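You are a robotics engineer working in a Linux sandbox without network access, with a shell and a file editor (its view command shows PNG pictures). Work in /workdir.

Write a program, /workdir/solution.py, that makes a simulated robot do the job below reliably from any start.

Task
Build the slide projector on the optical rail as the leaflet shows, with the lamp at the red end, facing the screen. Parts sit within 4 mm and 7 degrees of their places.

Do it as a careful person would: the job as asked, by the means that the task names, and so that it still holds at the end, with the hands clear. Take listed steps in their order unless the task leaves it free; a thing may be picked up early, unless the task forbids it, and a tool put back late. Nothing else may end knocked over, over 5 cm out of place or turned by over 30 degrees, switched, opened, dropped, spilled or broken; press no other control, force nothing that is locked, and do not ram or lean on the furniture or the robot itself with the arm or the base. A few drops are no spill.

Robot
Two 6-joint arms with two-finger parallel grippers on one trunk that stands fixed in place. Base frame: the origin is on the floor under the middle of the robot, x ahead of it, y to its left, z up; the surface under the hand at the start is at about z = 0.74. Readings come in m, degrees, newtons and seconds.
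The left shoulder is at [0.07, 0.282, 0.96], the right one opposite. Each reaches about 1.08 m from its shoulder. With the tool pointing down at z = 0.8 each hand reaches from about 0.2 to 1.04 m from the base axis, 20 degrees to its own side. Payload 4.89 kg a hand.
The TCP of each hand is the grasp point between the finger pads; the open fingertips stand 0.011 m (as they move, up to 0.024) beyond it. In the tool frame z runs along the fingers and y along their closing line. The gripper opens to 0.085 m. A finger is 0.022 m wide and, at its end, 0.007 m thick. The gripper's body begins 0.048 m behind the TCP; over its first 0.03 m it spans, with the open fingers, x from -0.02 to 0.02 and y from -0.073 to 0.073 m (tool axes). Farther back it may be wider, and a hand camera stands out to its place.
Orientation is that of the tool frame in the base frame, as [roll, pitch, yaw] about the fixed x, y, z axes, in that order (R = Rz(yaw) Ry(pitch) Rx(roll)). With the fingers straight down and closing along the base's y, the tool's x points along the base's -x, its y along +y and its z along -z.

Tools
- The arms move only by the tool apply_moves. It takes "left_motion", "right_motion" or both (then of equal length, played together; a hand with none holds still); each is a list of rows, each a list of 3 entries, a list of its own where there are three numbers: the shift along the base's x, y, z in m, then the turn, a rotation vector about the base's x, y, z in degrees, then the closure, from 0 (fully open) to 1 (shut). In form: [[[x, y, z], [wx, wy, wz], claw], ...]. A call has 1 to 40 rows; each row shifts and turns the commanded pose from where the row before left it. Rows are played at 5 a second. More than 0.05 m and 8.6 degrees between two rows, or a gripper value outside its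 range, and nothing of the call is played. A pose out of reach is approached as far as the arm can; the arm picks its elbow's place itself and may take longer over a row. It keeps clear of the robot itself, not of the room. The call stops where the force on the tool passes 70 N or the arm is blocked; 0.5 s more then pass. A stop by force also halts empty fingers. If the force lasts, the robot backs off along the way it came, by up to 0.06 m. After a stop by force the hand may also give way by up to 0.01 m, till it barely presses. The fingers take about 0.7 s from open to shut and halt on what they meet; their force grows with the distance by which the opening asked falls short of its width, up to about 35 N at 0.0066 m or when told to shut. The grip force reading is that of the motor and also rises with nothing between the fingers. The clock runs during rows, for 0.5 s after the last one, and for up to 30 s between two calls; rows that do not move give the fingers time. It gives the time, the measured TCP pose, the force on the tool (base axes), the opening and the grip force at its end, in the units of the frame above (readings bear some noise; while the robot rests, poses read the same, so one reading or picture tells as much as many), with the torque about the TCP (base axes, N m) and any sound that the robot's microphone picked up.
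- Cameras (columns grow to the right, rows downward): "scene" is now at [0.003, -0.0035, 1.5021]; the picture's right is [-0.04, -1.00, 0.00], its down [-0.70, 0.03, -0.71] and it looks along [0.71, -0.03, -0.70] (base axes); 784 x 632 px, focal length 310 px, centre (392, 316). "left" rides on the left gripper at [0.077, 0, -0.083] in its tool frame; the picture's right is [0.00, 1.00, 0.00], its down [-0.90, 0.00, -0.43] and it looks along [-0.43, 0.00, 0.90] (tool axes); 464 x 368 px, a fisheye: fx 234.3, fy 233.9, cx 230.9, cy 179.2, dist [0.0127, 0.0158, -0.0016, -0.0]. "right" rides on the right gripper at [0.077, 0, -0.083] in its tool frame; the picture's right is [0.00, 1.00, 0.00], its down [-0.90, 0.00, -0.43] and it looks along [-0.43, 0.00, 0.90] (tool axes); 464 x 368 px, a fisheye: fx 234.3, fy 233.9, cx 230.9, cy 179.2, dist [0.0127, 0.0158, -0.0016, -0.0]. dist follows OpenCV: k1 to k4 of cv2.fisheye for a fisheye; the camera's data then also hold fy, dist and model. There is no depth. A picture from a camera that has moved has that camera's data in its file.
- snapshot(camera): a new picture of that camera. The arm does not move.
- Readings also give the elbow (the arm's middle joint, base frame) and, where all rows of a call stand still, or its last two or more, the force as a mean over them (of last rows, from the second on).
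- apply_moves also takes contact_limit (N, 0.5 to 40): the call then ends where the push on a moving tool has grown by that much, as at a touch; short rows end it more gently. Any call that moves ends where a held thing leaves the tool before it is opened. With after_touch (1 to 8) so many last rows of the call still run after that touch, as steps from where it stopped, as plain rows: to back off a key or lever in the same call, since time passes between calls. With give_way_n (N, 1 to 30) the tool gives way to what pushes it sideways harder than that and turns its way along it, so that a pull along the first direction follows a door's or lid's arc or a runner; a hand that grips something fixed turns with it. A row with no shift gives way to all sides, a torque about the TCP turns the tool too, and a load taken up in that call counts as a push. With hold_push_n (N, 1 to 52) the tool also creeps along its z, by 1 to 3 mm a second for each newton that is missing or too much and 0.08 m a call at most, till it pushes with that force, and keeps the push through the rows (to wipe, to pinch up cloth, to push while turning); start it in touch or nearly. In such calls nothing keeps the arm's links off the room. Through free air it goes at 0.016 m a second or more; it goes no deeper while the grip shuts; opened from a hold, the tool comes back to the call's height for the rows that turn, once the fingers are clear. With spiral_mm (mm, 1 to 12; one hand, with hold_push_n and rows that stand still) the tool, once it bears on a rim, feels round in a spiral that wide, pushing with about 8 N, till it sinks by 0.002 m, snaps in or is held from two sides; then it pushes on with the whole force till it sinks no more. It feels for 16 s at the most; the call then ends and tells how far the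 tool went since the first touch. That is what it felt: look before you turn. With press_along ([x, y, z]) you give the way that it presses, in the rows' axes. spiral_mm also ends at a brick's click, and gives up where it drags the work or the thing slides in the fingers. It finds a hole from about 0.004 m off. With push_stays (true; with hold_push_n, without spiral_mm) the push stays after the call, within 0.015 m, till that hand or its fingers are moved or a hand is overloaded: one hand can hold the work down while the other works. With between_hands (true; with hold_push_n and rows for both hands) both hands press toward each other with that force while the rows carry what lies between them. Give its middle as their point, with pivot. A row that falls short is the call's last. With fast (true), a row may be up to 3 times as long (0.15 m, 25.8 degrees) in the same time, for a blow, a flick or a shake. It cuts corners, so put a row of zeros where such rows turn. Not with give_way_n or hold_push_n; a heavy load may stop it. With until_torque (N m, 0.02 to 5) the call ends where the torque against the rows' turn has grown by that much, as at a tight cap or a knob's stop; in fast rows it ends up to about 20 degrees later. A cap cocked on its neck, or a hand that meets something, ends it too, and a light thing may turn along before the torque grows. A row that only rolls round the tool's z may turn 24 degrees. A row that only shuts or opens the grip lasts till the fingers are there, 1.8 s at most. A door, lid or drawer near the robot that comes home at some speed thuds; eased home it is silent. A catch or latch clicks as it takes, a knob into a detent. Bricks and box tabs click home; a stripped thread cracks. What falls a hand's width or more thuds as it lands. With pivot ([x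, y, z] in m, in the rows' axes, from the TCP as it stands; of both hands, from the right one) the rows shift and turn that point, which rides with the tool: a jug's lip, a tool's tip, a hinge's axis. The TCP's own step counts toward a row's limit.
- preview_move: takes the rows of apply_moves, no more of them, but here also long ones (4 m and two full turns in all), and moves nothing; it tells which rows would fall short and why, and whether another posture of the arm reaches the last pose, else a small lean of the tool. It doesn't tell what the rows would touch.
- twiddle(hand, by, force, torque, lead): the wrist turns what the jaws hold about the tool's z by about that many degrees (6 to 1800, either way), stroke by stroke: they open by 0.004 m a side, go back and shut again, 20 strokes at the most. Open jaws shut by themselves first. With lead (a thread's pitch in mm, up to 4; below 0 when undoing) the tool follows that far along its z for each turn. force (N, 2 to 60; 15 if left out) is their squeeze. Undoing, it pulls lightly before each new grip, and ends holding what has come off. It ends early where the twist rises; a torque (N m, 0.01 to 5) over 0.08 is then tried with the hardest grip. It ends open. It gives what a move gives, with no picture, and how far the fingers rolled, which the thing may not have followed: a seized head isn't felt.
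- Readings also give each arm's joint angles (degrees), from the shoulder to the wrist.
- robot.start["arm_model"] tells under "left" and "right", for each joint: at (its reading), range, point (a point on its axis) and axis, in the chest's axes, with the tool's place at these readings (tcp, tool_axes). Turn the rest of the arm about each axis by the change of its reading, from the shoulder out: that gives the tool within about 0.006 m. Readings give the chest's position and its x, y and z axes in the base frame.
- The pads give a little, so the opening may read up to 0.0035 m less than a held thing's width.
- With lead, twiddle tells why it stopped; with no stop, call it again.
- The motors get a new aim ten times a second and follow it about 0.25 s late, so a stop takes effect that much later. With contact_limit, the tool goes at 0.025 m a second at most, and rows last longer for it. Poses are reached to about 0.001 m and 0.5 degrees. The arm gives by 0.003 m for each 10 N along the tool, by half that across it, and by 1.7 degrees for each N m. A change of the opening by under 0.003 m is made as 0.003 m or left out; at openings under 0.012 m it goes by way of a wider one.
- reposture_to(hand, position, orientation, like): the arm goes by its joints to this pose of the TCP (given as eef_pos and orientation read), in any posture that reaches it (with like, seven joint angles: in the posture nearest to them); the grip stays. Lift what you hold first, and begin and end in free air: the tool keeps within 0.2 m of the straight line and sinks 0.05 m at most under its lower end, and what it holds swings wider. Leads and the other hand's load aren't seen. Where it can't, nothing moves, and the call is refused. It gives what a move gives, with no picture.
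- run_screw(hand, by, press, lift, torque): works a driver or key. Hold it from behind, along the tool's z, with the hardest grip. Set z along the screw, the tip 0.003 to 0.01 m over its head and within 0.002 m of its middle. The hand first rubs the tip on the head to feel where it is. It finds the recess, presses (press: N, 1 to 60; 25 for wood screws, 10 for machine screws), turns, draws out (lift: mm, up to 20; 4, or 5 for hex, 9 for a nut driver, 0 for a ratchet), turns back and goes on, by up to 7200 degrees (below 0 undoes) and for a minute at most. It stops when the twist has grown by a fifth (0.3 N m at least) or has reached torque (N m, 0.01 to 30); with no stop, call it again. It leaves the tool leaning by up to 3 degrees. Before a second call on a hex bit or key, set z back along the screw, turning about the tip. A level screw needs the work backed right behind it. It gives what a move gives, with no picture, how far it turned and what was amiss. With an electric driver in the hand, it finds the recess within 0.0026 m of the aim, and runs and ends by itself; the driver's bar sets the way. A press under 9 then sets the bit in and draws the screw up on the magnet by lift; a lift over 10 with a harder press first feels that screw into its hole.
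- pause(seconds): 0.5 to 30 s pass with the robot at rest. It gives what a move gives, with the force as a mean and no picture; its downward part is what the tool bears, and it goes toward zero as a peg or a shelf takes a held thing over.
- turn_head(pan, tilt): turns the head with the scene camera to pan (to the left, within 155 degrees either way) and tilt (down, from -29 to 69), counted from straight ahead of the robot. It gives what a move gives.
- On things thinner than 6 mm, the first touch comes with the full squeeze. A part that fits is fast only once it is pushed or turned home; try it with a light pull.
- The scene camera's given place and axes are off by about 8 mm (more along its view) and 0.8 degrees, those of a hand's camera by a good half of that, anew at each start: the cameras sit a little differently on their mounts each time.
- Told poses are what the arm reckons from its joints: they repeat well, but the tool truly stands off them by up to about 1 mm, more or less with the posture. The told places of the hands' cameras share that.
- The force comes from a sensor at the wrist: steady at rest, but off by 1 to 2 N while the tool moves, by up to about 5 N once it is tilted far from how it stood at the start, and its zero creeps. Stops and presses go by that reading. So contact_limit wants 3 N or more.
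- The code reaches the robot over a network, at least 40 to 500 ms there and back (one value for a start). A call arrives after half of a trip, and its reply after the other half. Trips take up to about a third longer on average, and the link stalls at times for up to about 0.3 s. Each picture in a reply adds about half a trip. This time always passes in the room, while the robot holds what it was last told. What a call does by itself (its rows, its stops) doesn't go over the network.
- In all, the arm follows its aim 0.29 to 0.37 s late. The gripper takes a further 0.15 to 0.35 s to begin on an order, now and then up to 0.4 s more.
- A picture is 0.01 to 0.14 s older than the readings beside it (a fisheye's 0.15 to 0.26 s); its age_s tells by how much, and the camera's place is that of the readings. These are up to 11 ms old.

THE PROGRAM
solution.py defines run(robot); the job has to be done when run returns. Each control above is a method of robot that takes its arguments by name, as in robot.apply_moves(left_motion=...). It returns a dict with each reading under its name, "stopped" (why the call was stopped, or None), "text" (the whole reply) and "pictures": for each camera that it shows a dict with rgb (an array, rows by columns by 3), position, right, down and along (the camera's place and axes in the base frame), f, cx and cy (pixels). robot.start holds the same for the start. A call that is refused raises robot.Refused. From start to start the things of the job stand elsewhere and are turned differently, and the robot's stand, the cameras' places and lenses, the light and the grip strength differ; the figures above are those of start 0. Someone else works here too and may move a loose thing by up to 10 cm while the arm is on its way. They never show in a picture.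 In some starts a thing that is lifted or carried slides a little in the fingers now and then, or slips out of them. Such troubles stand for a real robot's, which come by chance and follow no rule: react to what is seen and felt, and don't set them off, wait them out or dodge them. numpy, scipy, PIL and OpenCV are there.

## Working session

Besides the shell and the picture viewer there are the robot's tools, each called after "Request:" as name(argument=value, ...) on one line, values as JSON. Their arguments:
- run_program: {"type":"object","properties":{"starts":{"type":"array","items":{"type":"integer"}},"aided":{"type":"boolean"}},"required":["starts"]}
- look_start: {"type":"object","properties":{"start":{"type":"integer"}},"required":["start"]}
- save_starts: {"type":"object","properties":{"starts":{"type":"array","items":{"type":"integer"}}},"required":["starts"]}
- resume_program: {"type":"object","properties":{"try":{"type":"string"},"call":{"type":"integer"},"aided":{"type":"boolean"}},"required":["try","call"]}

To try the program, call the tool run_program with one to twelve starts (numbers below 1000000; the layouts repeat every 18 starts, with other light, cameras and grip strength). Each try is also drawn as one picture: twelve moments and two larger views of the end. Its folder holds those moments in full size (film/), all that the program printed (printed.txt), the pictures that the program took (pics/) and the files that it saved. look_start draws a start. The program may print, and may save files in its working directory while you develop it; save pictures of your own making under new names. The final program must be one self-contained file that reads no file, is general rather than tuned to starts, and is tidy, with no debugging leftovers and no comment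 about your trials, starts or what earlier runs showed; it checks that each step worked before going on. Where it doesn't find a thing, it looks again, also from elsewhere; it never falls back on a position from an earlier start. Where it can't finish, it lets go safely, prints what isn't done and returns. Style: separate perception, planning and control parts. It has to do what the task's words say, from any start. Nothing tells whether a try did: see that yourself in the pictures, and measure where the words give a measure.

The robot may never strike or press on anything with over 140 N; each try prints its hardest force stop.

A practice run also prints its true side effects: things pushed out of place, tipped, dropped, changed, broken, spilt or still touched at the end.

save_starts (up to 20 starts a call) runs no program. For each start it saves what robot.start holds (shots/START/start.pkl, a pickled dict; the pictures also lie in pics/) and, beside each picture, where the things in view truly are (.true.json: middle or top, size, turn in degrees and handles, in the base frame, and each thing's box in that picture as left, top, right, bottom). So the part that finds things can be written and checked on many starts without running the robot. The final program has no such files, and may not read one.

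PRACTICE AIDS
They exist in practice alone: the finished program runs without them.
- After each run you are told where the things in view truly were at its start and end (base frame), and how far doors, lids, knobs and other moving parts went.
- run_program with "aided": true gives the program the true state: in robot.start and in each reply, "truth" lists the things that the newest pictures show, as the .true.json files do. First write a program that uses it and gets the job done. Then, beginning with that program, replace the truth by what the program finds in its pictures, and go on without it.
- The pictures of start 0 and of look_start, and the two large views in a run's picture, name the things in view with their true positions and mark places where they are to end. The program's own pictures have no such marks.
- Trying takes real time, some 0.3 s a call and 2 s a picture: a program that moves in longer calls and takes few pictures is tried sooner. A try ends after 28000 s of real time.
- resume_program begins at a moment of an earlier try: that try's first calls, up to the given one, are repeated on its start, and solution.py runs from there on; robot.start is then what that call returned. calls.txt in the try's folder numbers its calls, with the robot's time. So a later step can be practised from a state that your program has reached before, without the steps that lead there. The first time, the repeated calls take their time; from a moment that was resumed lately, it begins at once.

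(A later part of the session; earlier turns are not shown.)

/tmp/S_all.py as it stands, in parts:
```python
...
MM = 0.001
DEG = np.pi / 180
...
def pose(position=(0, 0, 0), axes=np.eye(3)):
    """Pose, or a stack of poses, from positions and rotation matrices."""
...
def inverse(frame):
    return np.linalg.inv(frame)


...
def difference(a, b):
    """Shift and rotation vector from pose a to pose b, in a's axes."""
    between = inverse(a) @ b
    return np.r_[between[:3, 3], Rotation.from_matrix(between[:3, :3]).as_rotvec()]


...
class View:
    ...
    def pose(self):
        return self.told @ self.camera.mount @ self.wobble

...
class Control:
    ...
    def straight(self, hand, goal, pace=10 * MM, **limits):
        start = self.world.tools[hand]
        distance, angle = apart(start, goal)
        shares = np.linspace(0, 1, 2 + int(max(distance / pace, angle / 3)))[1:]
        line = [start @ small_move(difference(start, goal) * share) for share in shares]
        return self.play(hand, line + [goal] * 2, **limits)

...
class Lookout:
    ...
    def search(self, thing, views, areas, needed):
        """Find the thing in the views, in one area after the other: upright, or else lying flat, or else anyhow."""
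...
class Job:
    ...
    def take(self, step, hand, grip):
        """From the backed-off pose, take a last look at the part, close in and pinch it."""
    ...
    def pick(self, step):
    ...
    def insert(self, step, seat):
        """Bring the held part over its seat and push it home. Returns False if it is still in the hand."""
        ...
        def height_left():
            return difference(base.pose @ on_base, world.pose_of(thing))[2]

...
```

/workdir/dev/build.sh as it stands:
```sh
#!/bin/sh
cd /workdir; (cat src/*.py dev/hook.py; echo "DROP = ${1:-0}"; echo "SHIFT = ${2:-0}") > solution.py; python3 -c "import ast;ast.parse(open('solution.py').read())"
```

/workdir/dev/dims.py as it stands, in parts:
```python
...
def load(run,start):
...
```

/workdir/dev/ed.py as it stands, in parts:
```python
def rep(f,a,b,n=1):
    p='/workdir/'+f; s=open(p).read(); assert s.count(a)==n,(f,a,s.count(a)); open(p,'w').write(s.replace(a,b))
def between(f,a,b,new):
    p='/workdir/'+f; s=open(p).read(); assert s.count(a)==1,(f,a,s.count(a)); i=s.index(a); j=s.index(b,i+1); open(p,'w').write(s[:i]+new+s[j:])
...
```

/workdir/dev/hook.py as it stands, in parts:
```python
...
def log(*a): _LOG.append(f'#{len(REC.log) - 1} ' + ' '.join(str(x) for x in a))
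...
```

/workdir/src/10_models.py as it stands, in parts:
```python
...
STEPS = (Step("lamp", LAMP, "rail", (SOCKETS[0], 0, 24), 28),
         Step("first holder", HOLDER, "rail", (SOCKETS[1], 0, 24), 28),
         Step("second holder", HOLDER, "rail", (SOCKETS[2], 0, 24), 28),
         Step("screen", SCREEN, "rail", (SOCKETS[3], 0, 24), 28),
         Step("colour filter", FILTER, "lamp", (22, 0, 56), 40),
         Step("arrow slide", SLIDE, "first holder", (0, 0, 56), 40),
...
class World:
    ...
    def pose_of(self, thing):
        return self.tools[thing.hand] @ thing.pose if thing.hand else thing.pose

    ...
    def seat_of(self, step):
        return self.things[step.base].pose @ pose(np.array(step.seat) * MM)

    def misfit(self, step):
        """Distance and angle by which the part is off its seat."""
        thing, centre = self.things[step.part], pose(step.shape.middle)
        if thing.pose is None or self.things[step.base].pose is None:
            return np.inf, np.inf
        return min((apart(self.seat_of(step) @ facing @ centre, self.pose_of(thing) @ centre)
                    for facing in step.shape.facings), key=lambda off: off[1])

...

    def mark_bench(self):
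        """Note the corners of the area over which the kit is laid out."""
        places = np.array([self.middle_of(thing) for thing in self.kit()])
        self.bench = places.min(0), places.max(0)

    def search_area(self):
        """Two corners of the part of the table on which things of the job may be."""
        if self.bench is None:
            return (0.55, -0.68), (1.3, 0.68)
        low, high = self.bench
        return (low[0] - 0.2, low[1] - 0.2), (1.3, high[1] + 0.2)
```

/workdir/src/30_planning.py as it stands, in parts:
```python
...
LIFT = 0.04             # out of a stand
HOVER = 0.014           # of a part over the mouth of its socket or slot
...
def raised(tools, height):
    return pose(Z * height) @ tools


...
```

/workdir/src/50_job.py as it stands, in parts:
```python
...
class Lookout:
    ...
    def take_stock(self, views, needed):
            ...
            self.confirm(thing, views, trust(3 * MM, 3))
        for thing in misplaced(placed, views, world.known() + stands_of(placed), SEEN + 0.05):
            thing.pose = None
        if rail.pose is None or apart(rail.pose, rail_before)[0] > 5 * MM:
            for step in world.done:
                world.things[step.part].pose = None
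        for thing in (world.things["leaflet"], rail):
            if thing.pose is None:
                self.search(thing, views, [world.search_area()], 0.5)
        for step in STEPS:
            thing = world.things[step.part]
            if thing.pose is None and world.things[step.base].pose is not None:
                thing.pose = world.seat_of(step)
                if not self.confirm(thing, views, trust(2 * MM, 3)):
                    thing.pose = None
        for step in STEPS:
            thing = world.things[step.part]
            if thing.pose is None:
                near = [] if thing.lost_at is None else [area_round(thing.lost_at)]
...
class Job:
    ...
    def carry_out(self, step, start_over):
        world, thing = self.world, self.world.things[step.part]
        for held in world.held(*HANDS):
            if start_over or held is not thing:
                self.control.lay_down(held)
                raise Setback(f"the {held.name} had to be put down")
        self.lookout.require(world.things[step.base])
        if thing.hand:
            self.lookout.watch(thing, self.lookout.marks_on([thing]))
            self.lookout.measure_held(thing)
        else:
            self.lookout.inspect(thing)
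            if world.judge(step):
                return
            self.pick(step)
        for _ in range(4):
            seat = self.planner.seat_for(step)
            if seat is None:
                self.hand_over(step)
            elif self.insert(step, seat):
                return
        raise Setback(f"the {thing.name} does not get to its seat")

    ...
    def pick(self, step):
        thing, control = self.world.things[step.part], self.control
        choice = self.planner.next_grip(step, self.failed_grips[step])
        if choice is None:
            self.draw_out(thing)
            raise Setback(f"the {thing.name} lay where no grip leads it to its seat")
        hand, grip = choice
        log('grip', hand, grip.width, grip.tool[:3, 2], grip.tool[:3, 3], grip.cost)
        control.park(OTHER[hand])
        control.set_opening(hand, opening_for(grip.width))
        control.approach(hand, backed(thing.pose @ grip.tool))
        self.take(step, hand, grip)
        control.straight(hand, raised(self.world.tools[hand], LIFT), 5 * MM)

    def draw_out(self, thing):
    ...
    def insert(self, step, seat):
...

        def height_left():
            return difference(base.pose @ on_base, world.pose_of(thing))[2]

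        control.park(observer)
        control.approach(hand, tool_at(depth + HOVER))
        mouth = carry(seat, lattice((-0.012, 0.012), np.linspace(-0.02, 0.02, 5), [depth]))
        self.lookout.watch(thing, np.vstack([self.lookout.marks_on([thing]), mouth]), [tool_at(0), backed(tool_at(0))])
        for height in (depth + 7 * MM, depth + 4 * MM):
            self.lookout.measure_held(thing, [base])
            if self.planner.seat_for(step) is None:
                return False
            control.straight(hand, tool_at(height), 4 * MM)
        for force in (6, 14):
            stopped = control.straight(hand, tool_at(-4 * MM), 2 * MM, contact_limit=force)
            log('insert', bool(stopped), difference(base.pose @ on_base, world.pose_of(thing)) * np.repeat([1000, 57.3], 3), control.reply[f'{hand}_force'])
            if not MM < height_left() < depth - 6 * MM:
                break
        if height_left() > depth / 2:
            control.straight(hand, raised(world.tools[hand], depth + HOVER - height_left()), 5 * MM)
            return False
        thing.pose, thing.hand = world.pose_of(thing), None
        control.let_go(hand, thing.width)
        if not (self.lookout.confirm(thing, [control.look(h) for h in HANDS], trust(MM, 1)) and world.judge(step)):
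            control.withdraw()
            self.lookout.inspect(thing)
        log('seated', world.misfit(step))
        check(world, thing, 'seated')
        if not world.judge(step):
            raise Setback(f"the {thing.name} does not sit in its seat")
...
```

Request:
resume_program(try="017_start127", call=404, aided=true)

```text
start 127: the program ran to its end; ended at 2175 s after 322 calls; force stops 0; side effects: none; picture: runs/023_start127/film.png
truly, at the start (base frame, m): optical rail middle [0.86, 0.02, 0.766], turned 25.0 degrees; projector lamp middle [0.948, 0.333, 0.771], turned 170.0 degrees; slot holder middle [0.748, 0.34, 0.793], turned -96.0 degrees; slot holder middle [0.888, 0.425, 0.793], turned -96.0 degrees; projection screen middle [0.759, 0.44, 0.807], turned -96.0 degrees; colour filter middle [0.795, -0.259, 0.776], turned -93.0 degrees; arrow slide middle [0.792, -0.324, 0.776], turned -93.0 degrees; mounted lens middle [0.799, -0.194, 0.776], turned -93.0 degrees; optics post tray middle [0.823, 0.382, 0.753], turned -96.0 degrees; optics mount tray middle [0.835, -0.261, 0.751], turned -93.0 degrees
truly, at the end (base frame, m): optical rail middle [0.86, 0.02, 0.766], turned 25.0 degrees; projector lamp middle [0.749, -0.031, 0.815], turned 25.0 degrees; slot holder middle [0.789, 0.076, 0.766], turned -90.0 degrees; slot holder middle [0.828, 0.005, 0.812], turned -155.0 degrees; projection screen middle [0.982, 0.076, 0.826], turned -155.0 degrees; colour filter middle [0.768, -0.023, 0.88], turned -155.0 degrees; arrow slide middle [0.792, -0.324, 0.776], turned -93.0 degrees; mounted lens middle [0.799, -0.194, 0.776], turned -93.0 degrees; empty can middle [0.41, -0.66, 0.957], turned 180.0 degrees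; empty can middle [0.495, -0.66, 0.957], turned 180.0 degrees
truly, parts that move: sandwich press switch turns from -7 (shut) to 7 (open) degrees: -7 at the start, -7 to -7 on the way, -7 at the end; black player clock key slides from 0 (shut) to 3 (open) mm: -0 at the start, -0 to -0 on the way, -0 at the end; clock reset key slides from 0 (shut) to 3 (open) mm: -0 at the start, -0 to -0 on the way, -0 at the end; white player clock key slides from 0 (shut) to 3 (open) mm: -0 at the start, -0 to -0 on the way, -0 at the end
Setback: the right arm stopped on its way: stopped in row 7 (right hand): the force on the tool changed by as much as was asked; the commanded pose now lies on the row's line, as far along as the tool got
Setback: the right arm stopped on its way: stopped in row 6 (right hand): the force on the tool changed by as much as was asked; the commanded pose now lies on the row's line, as far along as the tool got
Setback: the right arm stopped on its way: stopped in row 7 (right hand): the force on the tool changed by as much as was asked; the commanded pose now lies on the row's line, as far along as the tool got
Setback: the first holder had to be put down
Setback: the right arm stopped on its way: stopped in row 6 (right hand): the force on the tool changed by as much as was asked; the commanded pose now lies on the row's line, as far along as the tool got
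Setback: the right arm stopped on its way: stopped in row 7 (right hand): the force on the tool changed by as much as was asked; the commanded pose now lies on the row's line, as far along as the tool got
Setback: the right arm stopped on its way: stopped in row 7 (right hand): the force on the tool changed by as much as was asked; the commanded pose now lies on the row's line, as far along as the tool got
Setback: the first holder had to be put down
Setback: the right arm stopped on its way: stopped in row 8 (right hand): the force on the tool changed by as much as was asked; the commanded pose now lies on the row's line, as far along as the tool got
Setback: the right arm stopped on its way: stopped in row 6 (right hand): the force on the tool changed by as much as was asked; the commanded pose now lies on the row's line, as far along as the tool got
Setback: the right arm stopped on its way: stopped in row 6 (right hand): the force on the tool changed by as much as was asked; the commanded pose now lies on the row's line, as far along as the tool got
Setback: the first holder had to be put down
Not done, not in place: first holder, second holder, screen, colour filter, arrow slide, lens
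calls 323 pics 112 cpu 68 time 2174.5
```

```bash
cd /workdir && cut -c1-150 runs/023_start127/log.txt | grep -a -v -E "confirm (leaflet|tray|lens|arrow|screen|rail)" | head -40; python3 - <<'E'
import sys; sys.path.insert(0,'dev')
import pickle,numpy as np
S=pickle.load(open('/workdir/runs/023_start127/states.pkl','rb'))
s=S[45]['things']; R=np.linalg.inv(s['rail'][0])
for n in ('first holder','second holder'): print(n,((R@s[n][0])[:3,3]*1000).round(1))
E
```

```text
#25 confirm lamp [955. 863.] 0.89 [0.3 0.2]
#25 confirm first holder [1005.  912.] 0.9 [0.8 0.1]
#25 confirm second holder [682. 533.] 0.77 [0.9 0.1]
#25 search leaflet 0.37194337194337196
#25 confirm colour filter [440. 402.] 0.89 [25.7  1.7]
#25 search arrow slide 0.8426573426573427
#25       err search arrow slide [-0.9 -0.3 -6. ] yaw 87.1 -93.0 tilt 0.5 0
#43 confirm lamp [1509. 1453.] 0.96 [1.2 0.1]
#43 confirm first holder [1780. 1627.] 0.91 [1.  0.2]
#43 confirm second holder [1219. 1134.] 0.92 [1.3 0.4]
#43 confirm colour filter [742. 684.] 0.91 [3.7 1.8]
#43 search leaflet 0.9170159262363788
#56 calibrated [array([ 1.3236, -0.6146, -3.7722]), array([-2.9748,  4.7383,  1.8176])] [np.float64(0.98), np.float64(0.94), np.float64(0.93), np.floa
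#56       err first rail [-0.7 -0.6 -1. ] yaw 24.7 25.0 tilt 0.3 0
#56       err first lamp [-0.2 -0.6 -0.5] yaw 24.7 25.0 tilt 1.9 2
#56       err first first holder [-0.3  0.3 -1. ] yaw -155.1 -155.0 tilt 0.2 0
#56       err first second holder [-0.4 -0.4 -0.8] yaw -155.0 -155.0 tilt 0.1 0
#56       err first screen [ 0.9  0.1 -1.1] yaw -154.8 -155.0 tilt 0.3 0
#56       err first colour filter [-0.6 -0.3 -0.4] yaw 25.0 -155.0 tilt 2.1 2
#56       err first arrow slide [-1.5  0.7  0.1] yaw 87.4 -93.0 tilt 1.6 0
#56       err first lens [-0.6 -0.5 -0.9] yaw -93.3 -93.0 tilt 0.5 0
#56 ===== lamp
#62 confirm lamp [344. 317.] 0.9 [0.6 0.2]
#62       err inspect lamp [ 0.1 -0.3 -0.5] yaw 24.6 25.0 tilt 1.7 2
#62 ===== first holder
#69 confirm first holder [381. 363.] 0.93 [0.7 0.5]
#69       err inspect first holder [-0.6  0.5 -0.7] yaw -154.6 -155.0 tilt 0.3 0
#69 grip right 0.06 [-0.342   0.     -0.9397] [0.006  0.     0.1026] 1.5373817804560328
#75 confirm first holder [136. 111.] 0.76 [0.3 0.2]
#78 grasp right 0.06 0.0601 [-0.4, -0.2, 3.0] 30.7
#82     apply_moves stopped: ["stopped in row 7 (right hand): the force on the tool changed by as much as was asked; the commanded pose now lies on th
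#82 SETBACK the right arm stopped on its way: stopped in row 7 (right hand): the force on the tool changed by as much as was asked; the commanded pose
#90 confirm lamp [348. 336.] 0.94 [0.8 0.4]
#90 confirm second holder [228. 216.] 0.91 [0.9 0.7]
#90 confirm colour filter [149. 138.] 0.87 [1.  0.3]
#90 ===== first holder
#93 held first holder {'first holder': [[151, 144], [159, 149]]} [ 1.4 -0.  -0.4 -0.2 -0.6  0.1]
#93       err held first holder [-0.2  0.3 -1. ] yaw -179.9 180.0 tilt 20.4 20
#97     apply_moves stopped: ["stopped in row 6 (right hand): the force on the tool changed by as much as was asked; the commanded pose now lies on th
#97 SETBACK the right arm stopped on its way: stopped in row 6 (right hand): the force on the tool changed by as much as was asked; the commanded pose
first holder [46.2 -0.2 23.4]
second holder [-35.3  -0.   23.8]
```

```bash
cd /workdir && cat dev/ed.py && grep -n "class Step" -B2 -A22 src/10_models.py
```

```text
def rep(f,a,b,n=1):
    p='/workdir/'+f; s=open(p).read(); assert s.count(a)==n,(f,a,s.count(a)); open(p,'w').write(s.replace(a,b))
def between(f,a,b,new):
    p='/workdir/'+f; s=open(p).read(); assert s.count(a)==1,(f,a,s.count(a)); i=s.index(a); j=s.index(b,i+1); open(p,'w').write(s[:i]+new+s[j:])
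H,M,V,Q,P,C,J=['src/'+n+'.py' for n in '00_head 10_models 20_vision 25_search 30_planning 40_control 50_job'.split()]
93-
94-@dataclass(frozen=True)
95:class Step:
96-    """A step of the leaflet: the part goes down into a socket or slot of its base (millimetres)."""
97-    part: str
98-    shape: Shape
99-    base: str
100-    seat: tuple
101-    depth: float
102-
103-
104-STEPS = (Step("lamp", LAMP, "rail", (SOCKETS[0], 0, 24), 28),
105-         Step("first holder", HOLDER, "rail", (SOCKETS[1], 0, 24), 28),
106-         Step("second holder", HOLDER, "rail", (SOCKETS[2], 0, 24), 28),
107-         Step("screen", SCREEN, "rail", (SOCKETS[3], 0, 24), 28),
108-         Step("colour filter", FILTER, "lamp", (22, 0, 56), 40),
109-         Step("arrow slide", SLIDE, "first holder", (0, 0, 56), 40),
110-         Step("lens", LENS, "second holder", (0, 0, 56), 40))
111-
112-
113-@dataclass(eq=False)
114-class Thing:
115-    """A part in the room. While a hand holds it, its pose is in that hand's tool frame."""
116-    name: str
117-    shape: Shape
```

```bash
cd /workdir && python3 - <<'E'
import sys; sys.path.insert(0,'dev')
from ed import *
rep(M,'''    def mark_bench(self):
''','''    def sort_twins(self):
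        """A part that stands in the seat of one just like it counts as that one, and the other is to be found."""
        for step, other in itertools.permutations(STEPS, 2):
            thing, twin = self.things[step.part], self.things[other.part]
            if thing.shape is twin.shape and not (thing.hand or twin.hand):
                if self.misfit(replace(other, part=step.part))[0] < 10 * MM:
                    thing.pose, twin.pose = None, thing.pose

    def mark_bench(self):
''')
rep(J,'''                self.search(thing, views, [world.search_area()], 0.5)
''','''                self.search(thing, views, [world.search_area()], 0.5)
        world.sort_twins()
''')
E
sh dev/build.sh
```

```text
(no output)
```

Request:
resume_program(try="017_start127", call=404, aided=true)

```text
start 127: the program ran to its end; ended at 3192 s after 687 calls; force stops 0; side effects: none; picture: runs/024_start127/film.png
truly, at the start (base frame, m): optical rail middle [0.86, 0.02, 0.766], turned 25.0 degrees; projector lamp middle [0.948, 0.333, 0.771], turned 170.0 degrees; slot holder middle [0.748, 0.34, 0.793], turned -96.0 degrees; slot holder middle [0.888, 0.425, 0.793], turned -96.0 degrees; projection screen middle [0.759, 0.44, 0.807], turned -96.0 degrees; colour filter middle [0.795, -0.259, 0.776], turned -93.0 degrees; arrow slide middle [0.792, -0.324, 0.776], turned -93.0 degrees; mounted lens middle [0.799, -0.194, 0.776], turned -93.0 degrees; optics post tray middle [0.823, 0.382, 0.753], turned -96.0 degrees; optics mount tray middle [0.835, -0.261, 0.751], turned -93.0 degrees
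truly, at the end (base frame, m): optical rail middle [0.86, 0.02, 0.766], turned 25.0 degrees; projector lamp middle [0.748, -0.032, 0.815], turned 25.0 degrees; slot holder middle [0.901, 0.038, 0.812], turned -155.0 degrees; slot holder middle [0.828, 0.005, 0.812], turned -155.0 degrees; projection screen middle [0.982, 0.076, 0.826], turned -155.0 degrees; colour filter middle [0.766, -0.024, 0.851], turned 25.0 degrees; arrow slide middle [0.828, 0.004, 0.851], turned 25.0 degrees; mounted lens middle [0.901, 0.038, 0.851], turned 25.0 degrees; empty can middle [0.41, -0.66, 0.957], turned 180.0 degrees; empty can middle [0.495, -0.66, 0.957], turned 180.0 degrees
truly, parts that move: sandwich press switch turns from -7 (shut) to 7 (open) degrees: -7 at the start, -7 to -7 on the way, -7 at the end
Setback: the lamp is no longer where it was
Setback: the colour filter slipped out of the fingers
Setback: the colour filter is not where it seemed to be
Setback: the lamp is no longer where it was
Setback: the colour filter had to be put down
Setback: the lamp is no longer where it was
Setback: the fingers did not close on the lamp as they should
Setback: the fingers did not close on the lamp as they should
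Setback: the lamp had to be put down
Setback: the colour filter is no longer where it was
Setback: the colour filter is not where it seemed to be
Setback: the lamp is no longer where it was
Setback: the colour filter had to be put down
The projector is built.
calls 688 pics 246 cpu 188 time 3192.0
```

Request:
resume_program(try="017_start135", call=324, aided=true)

```text
start 135: the program ran to its end; ended at 1660 s after 251 calls; force stops 0; side effects: none; picture: runs/025_start135/film.png
truly, at the start (base frame, m): optical rail middle [0.813, 0.031, 0.766], turned -132.0 degrees; projector lamp middle [0.825, 0.288, 0.796], turned -89.0 degrees; slot holder middle [0.695, 0.288, 0.793], turned -89.0 degrees; slot holder middle [0.824, 0.39, 0.793], turned -89.0 degrees; projection screen middle [0.694, 0.388, 0.807], turned -89.0 degrees; colour filter middle [0.754, -0.297, 0.776], turned -89.0 degrees; arrow slide middle [0.755, -0.362, 0.776], turned -89.0 degrees; mounted lens middle [0.752, -0.232, 0.776], turned -89.0 degrees; optics post tray middle [0.764, 0.339, 0.753], turned -89.0 degrees; optics mount tray middle [0.794, -0.296, 0.751], turned -89.0 degrees
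truly, at the end (base frame, m): optical rail middle [0.813, 0.031, 0.766], turned -132.0 degrees; projector lamp middle [0.895, 0.123, 0.815], turned -132.0 degrees; slot holder middle [0.837, 0.057, 0.812], turned -132.0 degrees; slot holder middle [0.783, -0.002, 0.812], turned -132.0 degrees; projection screen middle [0.723, -0.069, 0.826], turned -132.0 degrees; colour filter middle [0.882, 0.108, 0.851], turned -132.0 degrees; arrow slide middle [0.837, 0.057, 0.851], turned 48.0 degrees; mounted lens middle [0.783, -0.002, 0.851], turned -132.0 degrees; empty can middle [0.445, -0.66, 0.957], turned 180.0 degrees; empty can middle [0.36, -0.66, 0.957], turned 180.0 degrees
truly, parts that move: sandwich press switch turns from -7 (shut) to 7 (open) degrees: -7 at the start, -7 to -7 on the way, -7 at the end
Setback: the colour filter lay where no grip leads it to its seat
Setback: the colour filter lay where no grip leads it to its seat
The projector is built.
calls 252 pics 92 cpu 57 time 1660.4
```

```bash
cd /workdir && cut -c1-170 runs/024_start127/log.txt | grep -a -E "SETBACK|grip|grasp|err (inspect|search|held|seated) (colour|lamp)|insert" | head -70; python3 - <<'E'
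import pickle,numpy as np
np.set_printoptions(precision=3,suppress=True)
S=pickle.load(open('/workdir/runs/024_start127/states.pkl','rb'))
s=S[90]['things']; print(np.linalg.inv(s['lamp'][0])@s['colour filter'][0])
E
sed -n 45,92p src/10_models.py
```

```text
#44       err inspect lamp [ 0.1 -0.2 -0.8] yaw 24.6 25.0 tilt 1.8 2
#70       err inspect colour filter [-0.4 -0.1 -0.7] yaw 24.8 -155.0 tilt 2.1 2
#70 grip right 0.004 [ 0. -0. -1.] [0.     0.     0.0784] 0.7611687258966481
#76 grasp right 0.004 0.004 [-0.5, 0.2, 1.4] 27.5
#81 SETBACK the lamp is no longer where it was
#90       err search lamp [-191.8 -241.4 -103.3] yaw 167.1 90.0 tilt 78.0 25
#95       err search lamp [-190.5 -235.4 -101. ] yaw 167.3 90.0 tilt 77.8 26
#98 SETBACK the colour filter slipped out of the fingers
#122       err search lamp [-0.2 -0.7 -1.2] yaw 43.8 44.0 tilt 90.7 90
#122       err search colour filter [-0.9  0.2 -1.2] yaw -128.9 -129.0 tilt 93.1 93
#129       err inspect lamp [-0.2 -0.5 -0.9] yaw 43.4 44.0 tilt 89.9 90
#129 grip right 0.052 [ 0.      0.766  -0.6428] [ 0.002  -0.0287  0.0809] 1.1933884066723939
#137 grasp right 0.052 0.0521 [0.8, 3.0, 1.8] 30.8
#144       err held lamp [-0.7 -0.2 -0.9] yaw 24.6 24.0 tilt 0.1 0
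#147       err held lamp [-0.4  0.2 -0.5] yaw 24.8 25.0 tilt 0.1 0
#149 insert True [-0.1088  0.5414  0.3453  0.1655 -0.0477 -0.2651] [-0.4, -2.7, 1.7]
#153       err seated lamp [-1.1  0.4 -0.7] yaw 24.7 25.0 tilt 0.3 0
#162       err search colour filter [ 103.9 -421.7 -124.9] yaw -86.9 -155.0 tilt 117.4 7
#162 SETBACK the colour filter is not where it seemed to be
#185       err search colour filter [-0.8 -0.  -1.4] yaw -154.8 -155.0 tilt 6.7 7
#191       err inspect colour filter [-0.7 -0.2 -0.9] yaw -154.8 -155.0 tilt 6.6 7
#191 grip left 0.004 [ 0. -0. -1.] [0.     0.     0.0784] 0.6937099329008152
#200 grasp left 0.004 0.004 [-0.8, -0.5, 0.1] 26.9
#205 SETBACK the lamp is no longer where it was
#218       err search lamp [-0.2  0.7 -1.2] yaw 88.7 89.0 tilt 17.4 17
#223 SETBACK the colour filter had to be put down
#247       err search lamp [-1.1  0.2 -1.4] yaw 38.4 179.0 tilt 89.8 90
#253       err inspect lamp [-0.8  0.3 -0.8] yaw -31.2 179.0 tilt 89.9 90
#253 grip right 0.06 [-1.  0. -0.] [0.0298 0.     0.062 ] 0.5178414502130902
#261 grasp right 0.06 0.0601 [-0.2, 0.0, 1.7] 30.5
#262 grip left 0.04 [ 0. -0. -1.] [-0.004   0.      0.0974] 0.2457480882089139
#266       err held lamp [-0.2  0.8 -0.7] yaw -78.8 -79.0 tilt 63.1 63
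#269 SETBACK the lamp is no longer where it was
#283       err search colour filter [  89.  -170.4  -52.5] yaw 2.9 -1.0 tilt 106.7 111
#288       err search colour filter [ -16.4 -270.7 -165.5] yaw 97.9 -1.0 tilt 86.1 111
#291       err held lamp [-0.2  0.6  0.2] yaw 179.0 179.0 tilt 102.7 103
#291 grip left 0.04 [ 0.     -0.1736 -0.9848] [-0.004   0.0037  0.0971] 0.25678596351281513
#296       err held lamp [-0.6  0.5  0.1] yaw -78.9 -79.0 tilt 63.3 63
#302 grasp left 0.04 0.048 [-4.5, -1.3, 2.7] 30.7
#304 SETBACK the fingers did not close on the lamp as they should
#317       err held lamp [-0.7  0.3 -0.7] yaw 180.0 180.0 tilt 103.3 103
#317 grip left 0.04 [ 0.     -0.1736 -0.9848] [-0.004  -0.0002  0.1096] 0.461135350914984
#322       err held lamp [-0.4  0.3 -0.2] yaw -79.5 -79.0 tilt 64.1 64
#328 grasp left 0.04 0.0477 [-2.4, -3.7, 1.6] 30.5
#330 SETBACK the fingers did not close on the lamp as they should
#345 SETBACK the lamp had to be put down
#365       err search colour filter [-0.4  1.2 -0.2] yaw -54.5 -46.0 tilt 66.5 65
#372       err inspect lamp [-0.4  0.3 -1.4] yaw 136.0 135.0 tilt 68.8 69
#372 grip right 0.06 [-0.9397  0.     -0.342 ] [0.0273 0.     0.0726] 0.547947103110987
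#381 grasp right 0.06 0.0601 [0.3, 0.2, 0.9] 30.2
#382 grip left 0.046 [ 0.342   0.     -0.9397] [-0.0207  0.      0.0917] 0.3589903707116357
#386       err held lamp [-0.8 -0.4 -1.1] yaw -44.4 -44.0 tilt 47.1 47
#392 grasp left 0.046 0.0459 [-1.8, -2.4, -1.2] 30.7
#398 SETBACK the colour filter is no longer where it was
#410       err search colour filter [ 545.7 -310.1 -243.3] yaw 107.7 180.0 tilt 117.2 20
#419       err search colour filter [ 544.3 -306.9 -238.7] yaw -78.7 180.0 tilt 65.9 20
#422       err held lamp [-0.7 -0.  -0.6] yaw -0.1 0.0 tilt 19.6 20
#429       err held lamp [-1.1  0.4 -0.3] yaw 24.8 25.0 tilt 0.7 1
#432       err held lamp [-0.6  0.3 -1. ] yaw 24.8 25.0 tilt 0.7 1
#434 insert True [ 0.6895 -0.3761  0.4737 -0.2941 -0.4357  0.2018] [-1.2, -0.4, 0.3]
#438       err seated lamp [-0.2  0.6 -0.8] yaw 24.7 25.0 tilt 0.1 0
#447       err search colour filter [ 618.9 -269.1 -130. ] yaw 17.4 -156.0 tilt 91.5 0
#447 SETBACK the colour filter is not where it seemed to be
#472       err inspect colour filter [ 0.2 -0.  -0.9] yaw 24.0 -156.0 tilt 0.3 0
#472 grip left 0.004 [ 0.     -0.1736 -0.9848] [0.     0.0041 0.078 ] 0.7012975824410146
#481 grasp left 0.004 0.004 [-0.3, -0.7, 0.4] 26.9
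#486 SETBACK the lamp is no longer where it was
#499       err search lamp [-0.3  0.2 -0.3] yaw 87.3 88.0 tilt 15.6 15
#504 SETBACK the colour filter had to be put down
#525       err search lamp [-0.3 -0.1 -1.8] yaw 171.9 147.0 tilt 91.0 91
                    point = frame[:3, 3] + (a + b) * (half - radius) + tangent * offset
                    samples.append((point, a, b, radius, colour))
        return [np.array(column) for column in zip(*samples)]


def slot_frame(x, colour):
    return [(x - 6, x + 6, 19, 30, 56, 96, colour), (x - 6, x + 6, -30, -19, 56, 96, colour),
            (x - 6, x + 6, -30, 30, 50, 56, colour)]


def tray_with(stand, places):
    """A wooden tray with a rim, and with a stand at each place."""
    x, y, z = stand.high / MM
    rim = [(-130, -125, -155, 155), (125, 130, -155, 155), (-130, 130, -155, -150), (-130, 130, 150, 155)]
    return Shape([(-130, 130, -155, 155, 0, 5, "wood")] + [(*side, 0, 11, "wood") for side in rim]
                 + [(a - x, a + x, b - y, b + y, 5, 5 + z, "wood") for a, b in places], two_faced=False)


def spots(axis, xs, ys, zs):
    return [(axis, point) for point in itertools.product(xs, ys, zs)]


SOCKETS = (-125, -35, 45, 135)
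POST = (-5, 5, -5, 5, 0, 50, "steel")
POST_SPOTS = spots(0, [0], [0], [10, 23, 36]) + spots(1, [0], [0], [10, 23, 36])
POST_STAND = Shape([(-17, 17, -17, 17, 0, 22, "wood")])
MOUNT_STAND = Shape([(-10, 10, -34, 34, 0, 18, "wood")])
STAND_PLACES = {POST_STAND: lattice((-50, 50), (-70, 60)), MOUNT_STAND: lattice((-65, 0, 65), [-40])}
TRAYS = {tray_with(stand, places): stand for stand, places in STAND_PLACES.items()}
LEAFLET = Shape([(0, 3, -210, 210, 0, 300, "paper"), (3, 130, -207, 207, 3, 297, "")], lean=30)
RAIL = Shape([(x - 11.4, x + 11.4, -11.4, 11.4, 24, 52, "black") for x in SOCKETS]
             + [(-160, -150, -35, 35, 24, 30, "red"), (-160, 160, -35, 35, 0, 24, "rail")], two_faced=False)
LAMP = Shape([(-24, 16, -23, 23, 50, 102, "red"), POST] + slot_frame(22, "black"),
             spots(0, [0], [-14, -7, 0, 7, 14], [76, 90]) + spots(1, [-15, -4, 7], [0], [61, 76, 91])
             + spots(2, [-15, -4], [-14, 0, 14], [0]) + spots(1, [22], [0], [62, 84]) + POST_SPOTS,
             POST_STAND, two_faced=False, rounding={"red": 4})
HOLDER = Shape(slot_frame(0, "blue") + [POST],
               spots(0, [0], [-24.5, 24.5], [62, 84]) + spots(1, [0], [0], [62, 74, 86])
               + spots(2, [0], [-24.5, 24.5], [0]) + POST_SPOTS, POST_STAND)
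SCREEN = Shape([(-2, 2, -40, 40, 54, 124, "white"), (-6, 6, -12, 12, 50, 58, "black"), POST],
               spots(0, [0], [-28, 0, 28], [70, 90, 112]) + spots(1, [0], [0], [68, 95, 112]) + POST_SPOTS,
               POST_STAND)
MOUNT_SPOTS = (spots(0, [0], [-15, 0, 15], [50, 55]) + spots(0, [0], [-21, 21], [4, 31])
               + spots(1, [0], [0], [10, 31, 46, 54])
               + spots(2, [0], [-12, 0, 12], [0]))
FILTER, SLIDE, LENS = (Shape([(-2, 2, -25, 25, 0, 62, colour)], MOUNT_SPOTS, MOUNT_STAND, window=(24, 17.5))
                       for colour in ("green", "yellow", "black"))
Traceback (most recent call last):
ValueError: not enough values to unpack (expected 2, got 0)

During handling of the above exception, another exception occurred:

Traceback (most recent call last):
  File "<stdin>", line 4, in <module>
numpy.linalg.LinAlgError: 0-dimensional array given. Array must be at least two-dimensional
```

```bash
cd /workdir && grep -n "def seat_for" -B22 -A16 src/30_planning.py; grep -n "def difference" -A8 src/00_head.py; grep -n "def apart" -A8 src/00_head.py;  grep -n "def seats" -A14 src/30_planning.py
```

```text
185-            tools = site.pose @ grips.tool
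186-            grips = grips.costing(self.effort(hand, [tools, backed(tools), raised(tools, site.rise)], slack.strain)
187-                                  + ramp(tip_height(tools, grips.width), TRAY_Z + 10 * MM, TRAY_Z))
188-        found, least = grips[:0], slack.gap
189-        for first in range(0, len(grips), 120):
190-            batch = grips[first:first + 120]
191-            for site in sites:
192-                for back in (0, BACK_OFF):
193-                    batch = batch[self.arm_gaps(hand, backed(site.pose @ batch.tool, back), site.obstacles) > 4 * least]
194-                batch = batch.with_room(site.pose, site.obstacles, False, 0, least)
195-                batch = batch.with_room(raised(site.pose, site.rise), site.obstacles, False, 0, least)
196-                for back in (0, BACK_OFF / 3, BACK_OFF):
197-                    batch = batch.with_room(site.pose, site.obstacles, True, back, least + back / 10)
198-            found += batch
199-            if len(found) >= count:
200-                break
201-        return found
202-
203-    @staticmethod
204-    def present_grip(thing):
205-        return Grips(inverse(thing.pose)[None], np.array([thing.width]), np.zeros(1))
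206-
207:    def seat_for(self, step):
208-        """The pose at which the held part can be seated without another grip, or None."""
209-        thing = self.world.things[step.part]
210-        options = [(grip.cost, site.pose) for site in self.seats(step)
211-                   for grip in self.usable(thing.hand, self.present_grip(thing), [site], 1, LAST)]
212-        return min(options, key=lambda option: option[0])[1] if options else None
213-
214-    def next_grip(self, step, failed):
215-        """The next hand and grip on the part's way to its seat, with as few hand-overs as will do, or None."""
216-        return self.best_grip(step, failed, EASY) or self.best_grip(step, failed, TIGHT)
217-
218-    def best_grip(self, step, failed, slack):
219-        thing, seats = self.world.things[step.part], self.seats(step)
220-        grips, options = grips_on(thing.shape), []
221-        for tool in failed:
222-            alike = np.abs(grips.tool - tool)[:, :3].max(1) < [np.inf, np.inf, 0.3, 0.012]
223-            grips = grips.costing(3.0 * alike.all(1))
61:def difference(a, b):
62-    """Shift and rotation vector from pose a to pose b, in a's axes."""
63-    between = inverse(a) @ b
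64-    return np.r_[between[:3, 3], Rotation.from_matrix(between[:3, :3]).as_rotvec()]
65-
66-
67-def apart(a, b):
68-    """Distance and angle (degrees) between two poses."""
69-    step = difference(a, b)
67:def apart(a, b):
68-    """Distance and angle (degrees) between two poses."""
69-    step = difference(a, b)
70-    return np.linalg.norm(step[:3]), np.linalg.norm(step[3:]) / DEG
71-
72-
73-def unit(vectors):
74-    return vectors / np.maximum(np.linalg.norm(vectors, axis=-1, keepdims=True), 1e-12)
75-
178:    def seats(self, step):
179-        seat, obstacles = self.world.seat_of(step), self.surroundings(self.world.things[step.part])
180-        return [Site(step.shape, seat @ facing, step.depth * MM + HOVER, obstacles) for facing in step.shape.facings]
181-
182-    def usable(self, hand, grips, sites, count, slack):
183-        """The cheapest grips with which the hand can work at all the sites."""
184-        for site in sites:
185-            tools = site.pose @ grips.tool
186-            grips = grips.costing(self.effort(hand, [tools, backed(tools), raised(tools, site.rise)], slack.strain)
187-                                  + ramp(tip_height(tools, grips.width), TRAY_Z + 10 * MM, TRAY_Z))
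188-        found, least = grips[:0], slack.gap
189-        for first in range(0, len(grips), 120):
190-            batch = grips[first:first + 120]
191-            for site in sites:
192-                for back in (0, BACK_OFF):
```

```bash
cd /workdir && cp -r src dev/src_twins && python3 - <<'E'
import sys; sys.path.insert(0,'dev')
from ed import *
rep(M,'''    def sort_twins(self):
''','''    def entered_seat(self, step):
        """The pose of the seat, facing as the part does, if the part stands part way in it; else None."""
        for seat in self.seat_of(step) @ step.shape.facings:
            off = difference(seat, self.pose_of(self.things[step.part]))
            if np.hypot(*off[:2]) < 4 * MM and off[2] < (step.depth - 4) * MM and np.linalg.norm(off[3:]) < 10 * DEG:
                return seat
        return None

    def sort_twins(self):
''')
rep(J,'''            self.pick(step)
''','''            self.pick(step)
            seat = world.entered_seat(step)
            if seat is None:
                self.control.straight(thing.hand, raised(world.tools[thing.hand], LIFT), 5 * MM)
            elif self.push_home(step, seat):
                return
''')
rep(J,'''        self.take(step, hand, grip)
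        control.straight(hand, raised(self.world.tools[hand], LIFT), 5 * MM)
''','''        self.take(step, hand, grip)
''')
rep(J,'''        def height_left():
            return difference(base.pose @ on_base, world.pose_of(thing))[2]

''','')
between(J,'        for force in (6, 14):','        thing.pose, thing.hand = world.pose_of(thing), None','''        return self.push_home(step, base.pose @ on_base)

    def push_home(self, step, seat):
        """Push the held part down into its seat and let go. If it does not go in, lift it off and return False."""
        world, control, thing = self.world, self.control, self.world.things[step.part]
        hand, depth = thing.hand, step.depth * MM
        for force in (6, 14):
            stopped = control.straight(hand, seat @ pose(Z * -4 * MM) @ inverse(thing.pose), 2 * MM, contact_limit=force)
            log('insert', bool(stopped), difference(seat, world.pose_of(thing)) * np.repeat([1000, 57.3], 3), control.reply[f'{hand}_force'])
            height = difference(seat, world.pose_of(thing))[2]
            if not MM < height < depth - 6 * MM:
                break
        if height > depth / 2:
            control.straight(hand, raised(world.tools[hand], depth + HOVER - height), 5 * MM)
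            return False
''')
E
cat dev/final.py; grep -n "facings" src/10_models.py | head -3; sh dev/build.sh
```

```text
import glob,re,ast
parts=[open(f).read().strip('\n') for f in sorted(glob.glob('/workdir/src/*.py'))]
s='\n\n\n'.join(parts)+'\n'
s=''.join(l for l in s.splitlines(True) if not re.match(r'\s*(for t in [^:]*: )?(log|check)\(',l))
for a,b in (('        support = fit(dict.fromkeys(world.kit(), trust(5 * MM, 3))','        fit(dict.fromkeys(world.kit(), trust(5 * MM, 3))'),
            ('        support = fit({thing: between_pads','        fit({thing: between_pads'),
            ('stopped = control.straight(hand, tool_at(-4','control.straight(hand, tool_at(-4')):
    assert s.count(a)==1,a; s=s.replace(a,b)
open('/workdir/solution.py','w').write(s)
tree=ast.parse(s)
for i,l in enumerate(s.split('\n')):
    if len(l)>120 or l!=l.rstrip(): print('long/trailing',i+1,len(l))
for f in ast.walk(tree):
    if isinstance(f,ast.FunctionDef):
        N=[n for n in ast.walk(f) if isinstance(n,ast.Name)]
        un=({n.id for n in N if isinstance(n.ctx,ast.Store)}|{a.arg for a in f.args.args})-{n.id for n in N if isinstance(n.ctx,ast.Load)}-{'_'}
        if un: print('unused',f.name,un)
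words=re.findall(r'\w+',s)
for n in ast.walk(tree):
    for name in ([n.name] if isinstance(n,(ast.FunctionDef,ast.ClassDef,ast.alias)) else [n.id] if isinstance(n,ast.Name) else [n.attr] if isinstance(n,ast.Attribute) and isinstance(n.ctx,ast.Store) else []):
        if words.count(name)==1 and name not in dir(__builtins__) and name!='numpy': print('once',name)
print(len(s.split('\n')),'lines', 'log(' in s, 'truth' in s)
28:        self.facings = [np.eye(4), HALF_TURN] if two_faced else [np.eye(4)]
282:                    for facing in step.shape.facings), key=lambda off: off[1])
294:        for seat in self.seat_of(step) @ step.shape.facings:
```

Request:
resume_program(try="017_start127", call=404, aided=true)

```text
start 127: the program ran to its end; ended at 1600 s after 151 calls; force stops 0; side effects: none; picture: runs/026_start127/film.png
truly, at the start (base frame, m): optical rail middle [0.86, 0.02, 0.766], turned 25.0 degrees; projector lamp middle [0.948, 0.333, 0.771], turned 170.0 degrees; slot holder middle [0.748, 0.34, 0.793], turned -96.0 degrees; slot holder middle [0.888, 0.425, 0.793], turned -96.0 degrees; projection screen middle [0.759, 0.44, 0.807], turned -96.0 degrees; colour filter middle [0.795, -0.259, 0.776], turned -93.0 degrees; arrow slide middle [0.792, -0.324, 0.776], turned -93.0 degrees; mounted lens middle [0.799, -0.194, 0.776], turned -93.0 degrees; optics post tray middle [0.823, 0.382, 0.753], turned -96.0 degrees; optics mount tray middle [0.835, -0.261, 0.751], turned -93.0 degrees
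truly, at the end (base frame, m): optical rail middle [0.86, 0.02, 0.766], turned 25.0 degrees; projector lamp middle [0.749, -0.031, 0.815], turned 25.0 degrees; slot holder middle [0.901, 0.038, 0.812], turned -155.0 degrees; slot holder middle [0.828, 0.005, 0.812], turned -155.0 degrees; projection screen middle [0.982, 0.076, 0.826], turned -155.0 degrees; colour filter middle [0.768, -0.022, 0.85], turned -156.0 degrees; arrow slide middle [0.827, 0.005, 0.851], turned 26.0 degrees; mounted lens middle [0.902, 0.038, 0.851], turned 25.0 degrees; empty can middle [0.41, -0.66, 0.957], turned 180.0 degrees; empty can middle [0.495, -0.66, 0.957], turned 180.0 degrees
truly, parts that move: sandwich press switch turns from -7 (shut) to 7 (open) degrees: -7 at the start, -7 to -7 on the way, -7 at the end
The projector is built.
calls 152 pics 58 cpu 32 time 1599.7
```

```bash
cd /workdir && cut -c1-170 runs/026_start127/log.txt | grep -a -E "SETBACK|grip|grasp|insert|seated|final"; sed -i "s/'stopped = control.straight(hand, tool_at(-4','control.straight(hand, tool_at(-4'/'stopped = control.straight(hand, seat @','control.straight(hand, seat @'/" dev/final.py && python3 dev/final.py && diff dev/final_018.py solution.py | grep -c '^[<>]'
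```

```text
#70 grip right 0.004 [ 0. -0. -1.] [0.     0.     0.0784] 0.761085321761769
#76 grasp right 0.004 0.004 [0.2, 0.1, 1.1] 26.5
#77 insert True [ 0.3271 -0.0889  0.0512  0.216   0.0065  0.2649] [0.0, -0.1, 1.2]
#81 seated (np.float64(0.00011625406401368444), np.float64(0.2592113038542055))
#81       err seated colour filter [-0.7 -0.5 -0.3] yaw 24.7 -156.0 tilt 1.5 2
#87 grip right 0.05 [-0.1736  0.     -0.9848] [0.0017 0.     0.0638] 1.0433127842305896
#93 grasp right 0.05 0.0499 [-0.1, 0.7, 0.4] 30.5
#105 insert True [ 0.3506  0.1306 -0.0384  0.0706 -0.3703  0.1643] [-0.5, 0.5, 2.1]
#109 seated (np.float64(0.00042255754783763653), np.float64(0.644526628618357))
#109       err seated arrow slide [-0.1  0.3 -0.6] yaw -154.4 26.0 tilt 0.5 0
#116 grip right 0.05 [ 0.342   0.     -0.9397] [-0.0068  0.      0.0646] 1.6579982699858231
#122 grasp right 0.05 0.0499 [0.5, 1.3, 2.3] 31.0
#134 insert False [ 0.8773 -0.1826 -0.0626 -0.0599 -0.5029 -0.3071] [-0.9, 0.4, 7.5]
#138 seated (np.float64(0.0011688969379216167), np.float64(0.45818543752113267))
#138       err seated lens [-1.2  0.4 -0.7] yaw 24.3 25.0 tilt 0.4 0
#150 final lamp [1.4 2. ] [453. 407.]
#150 final first holder [0.9 0.7] [332. 288.]
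#150 final second holder [0.9 0.6] [350. 321.]
#150 final screen [1.1 0.5] [439. 349.]
#150 final colour filter [0.5 0.4] [153. 149.]
#150 final arrow slide [0.3 0.6] [196. 178.]
#150 final lens [0.8 1.2] [204. 186.]
once __len__
1986 lines False False
41
```

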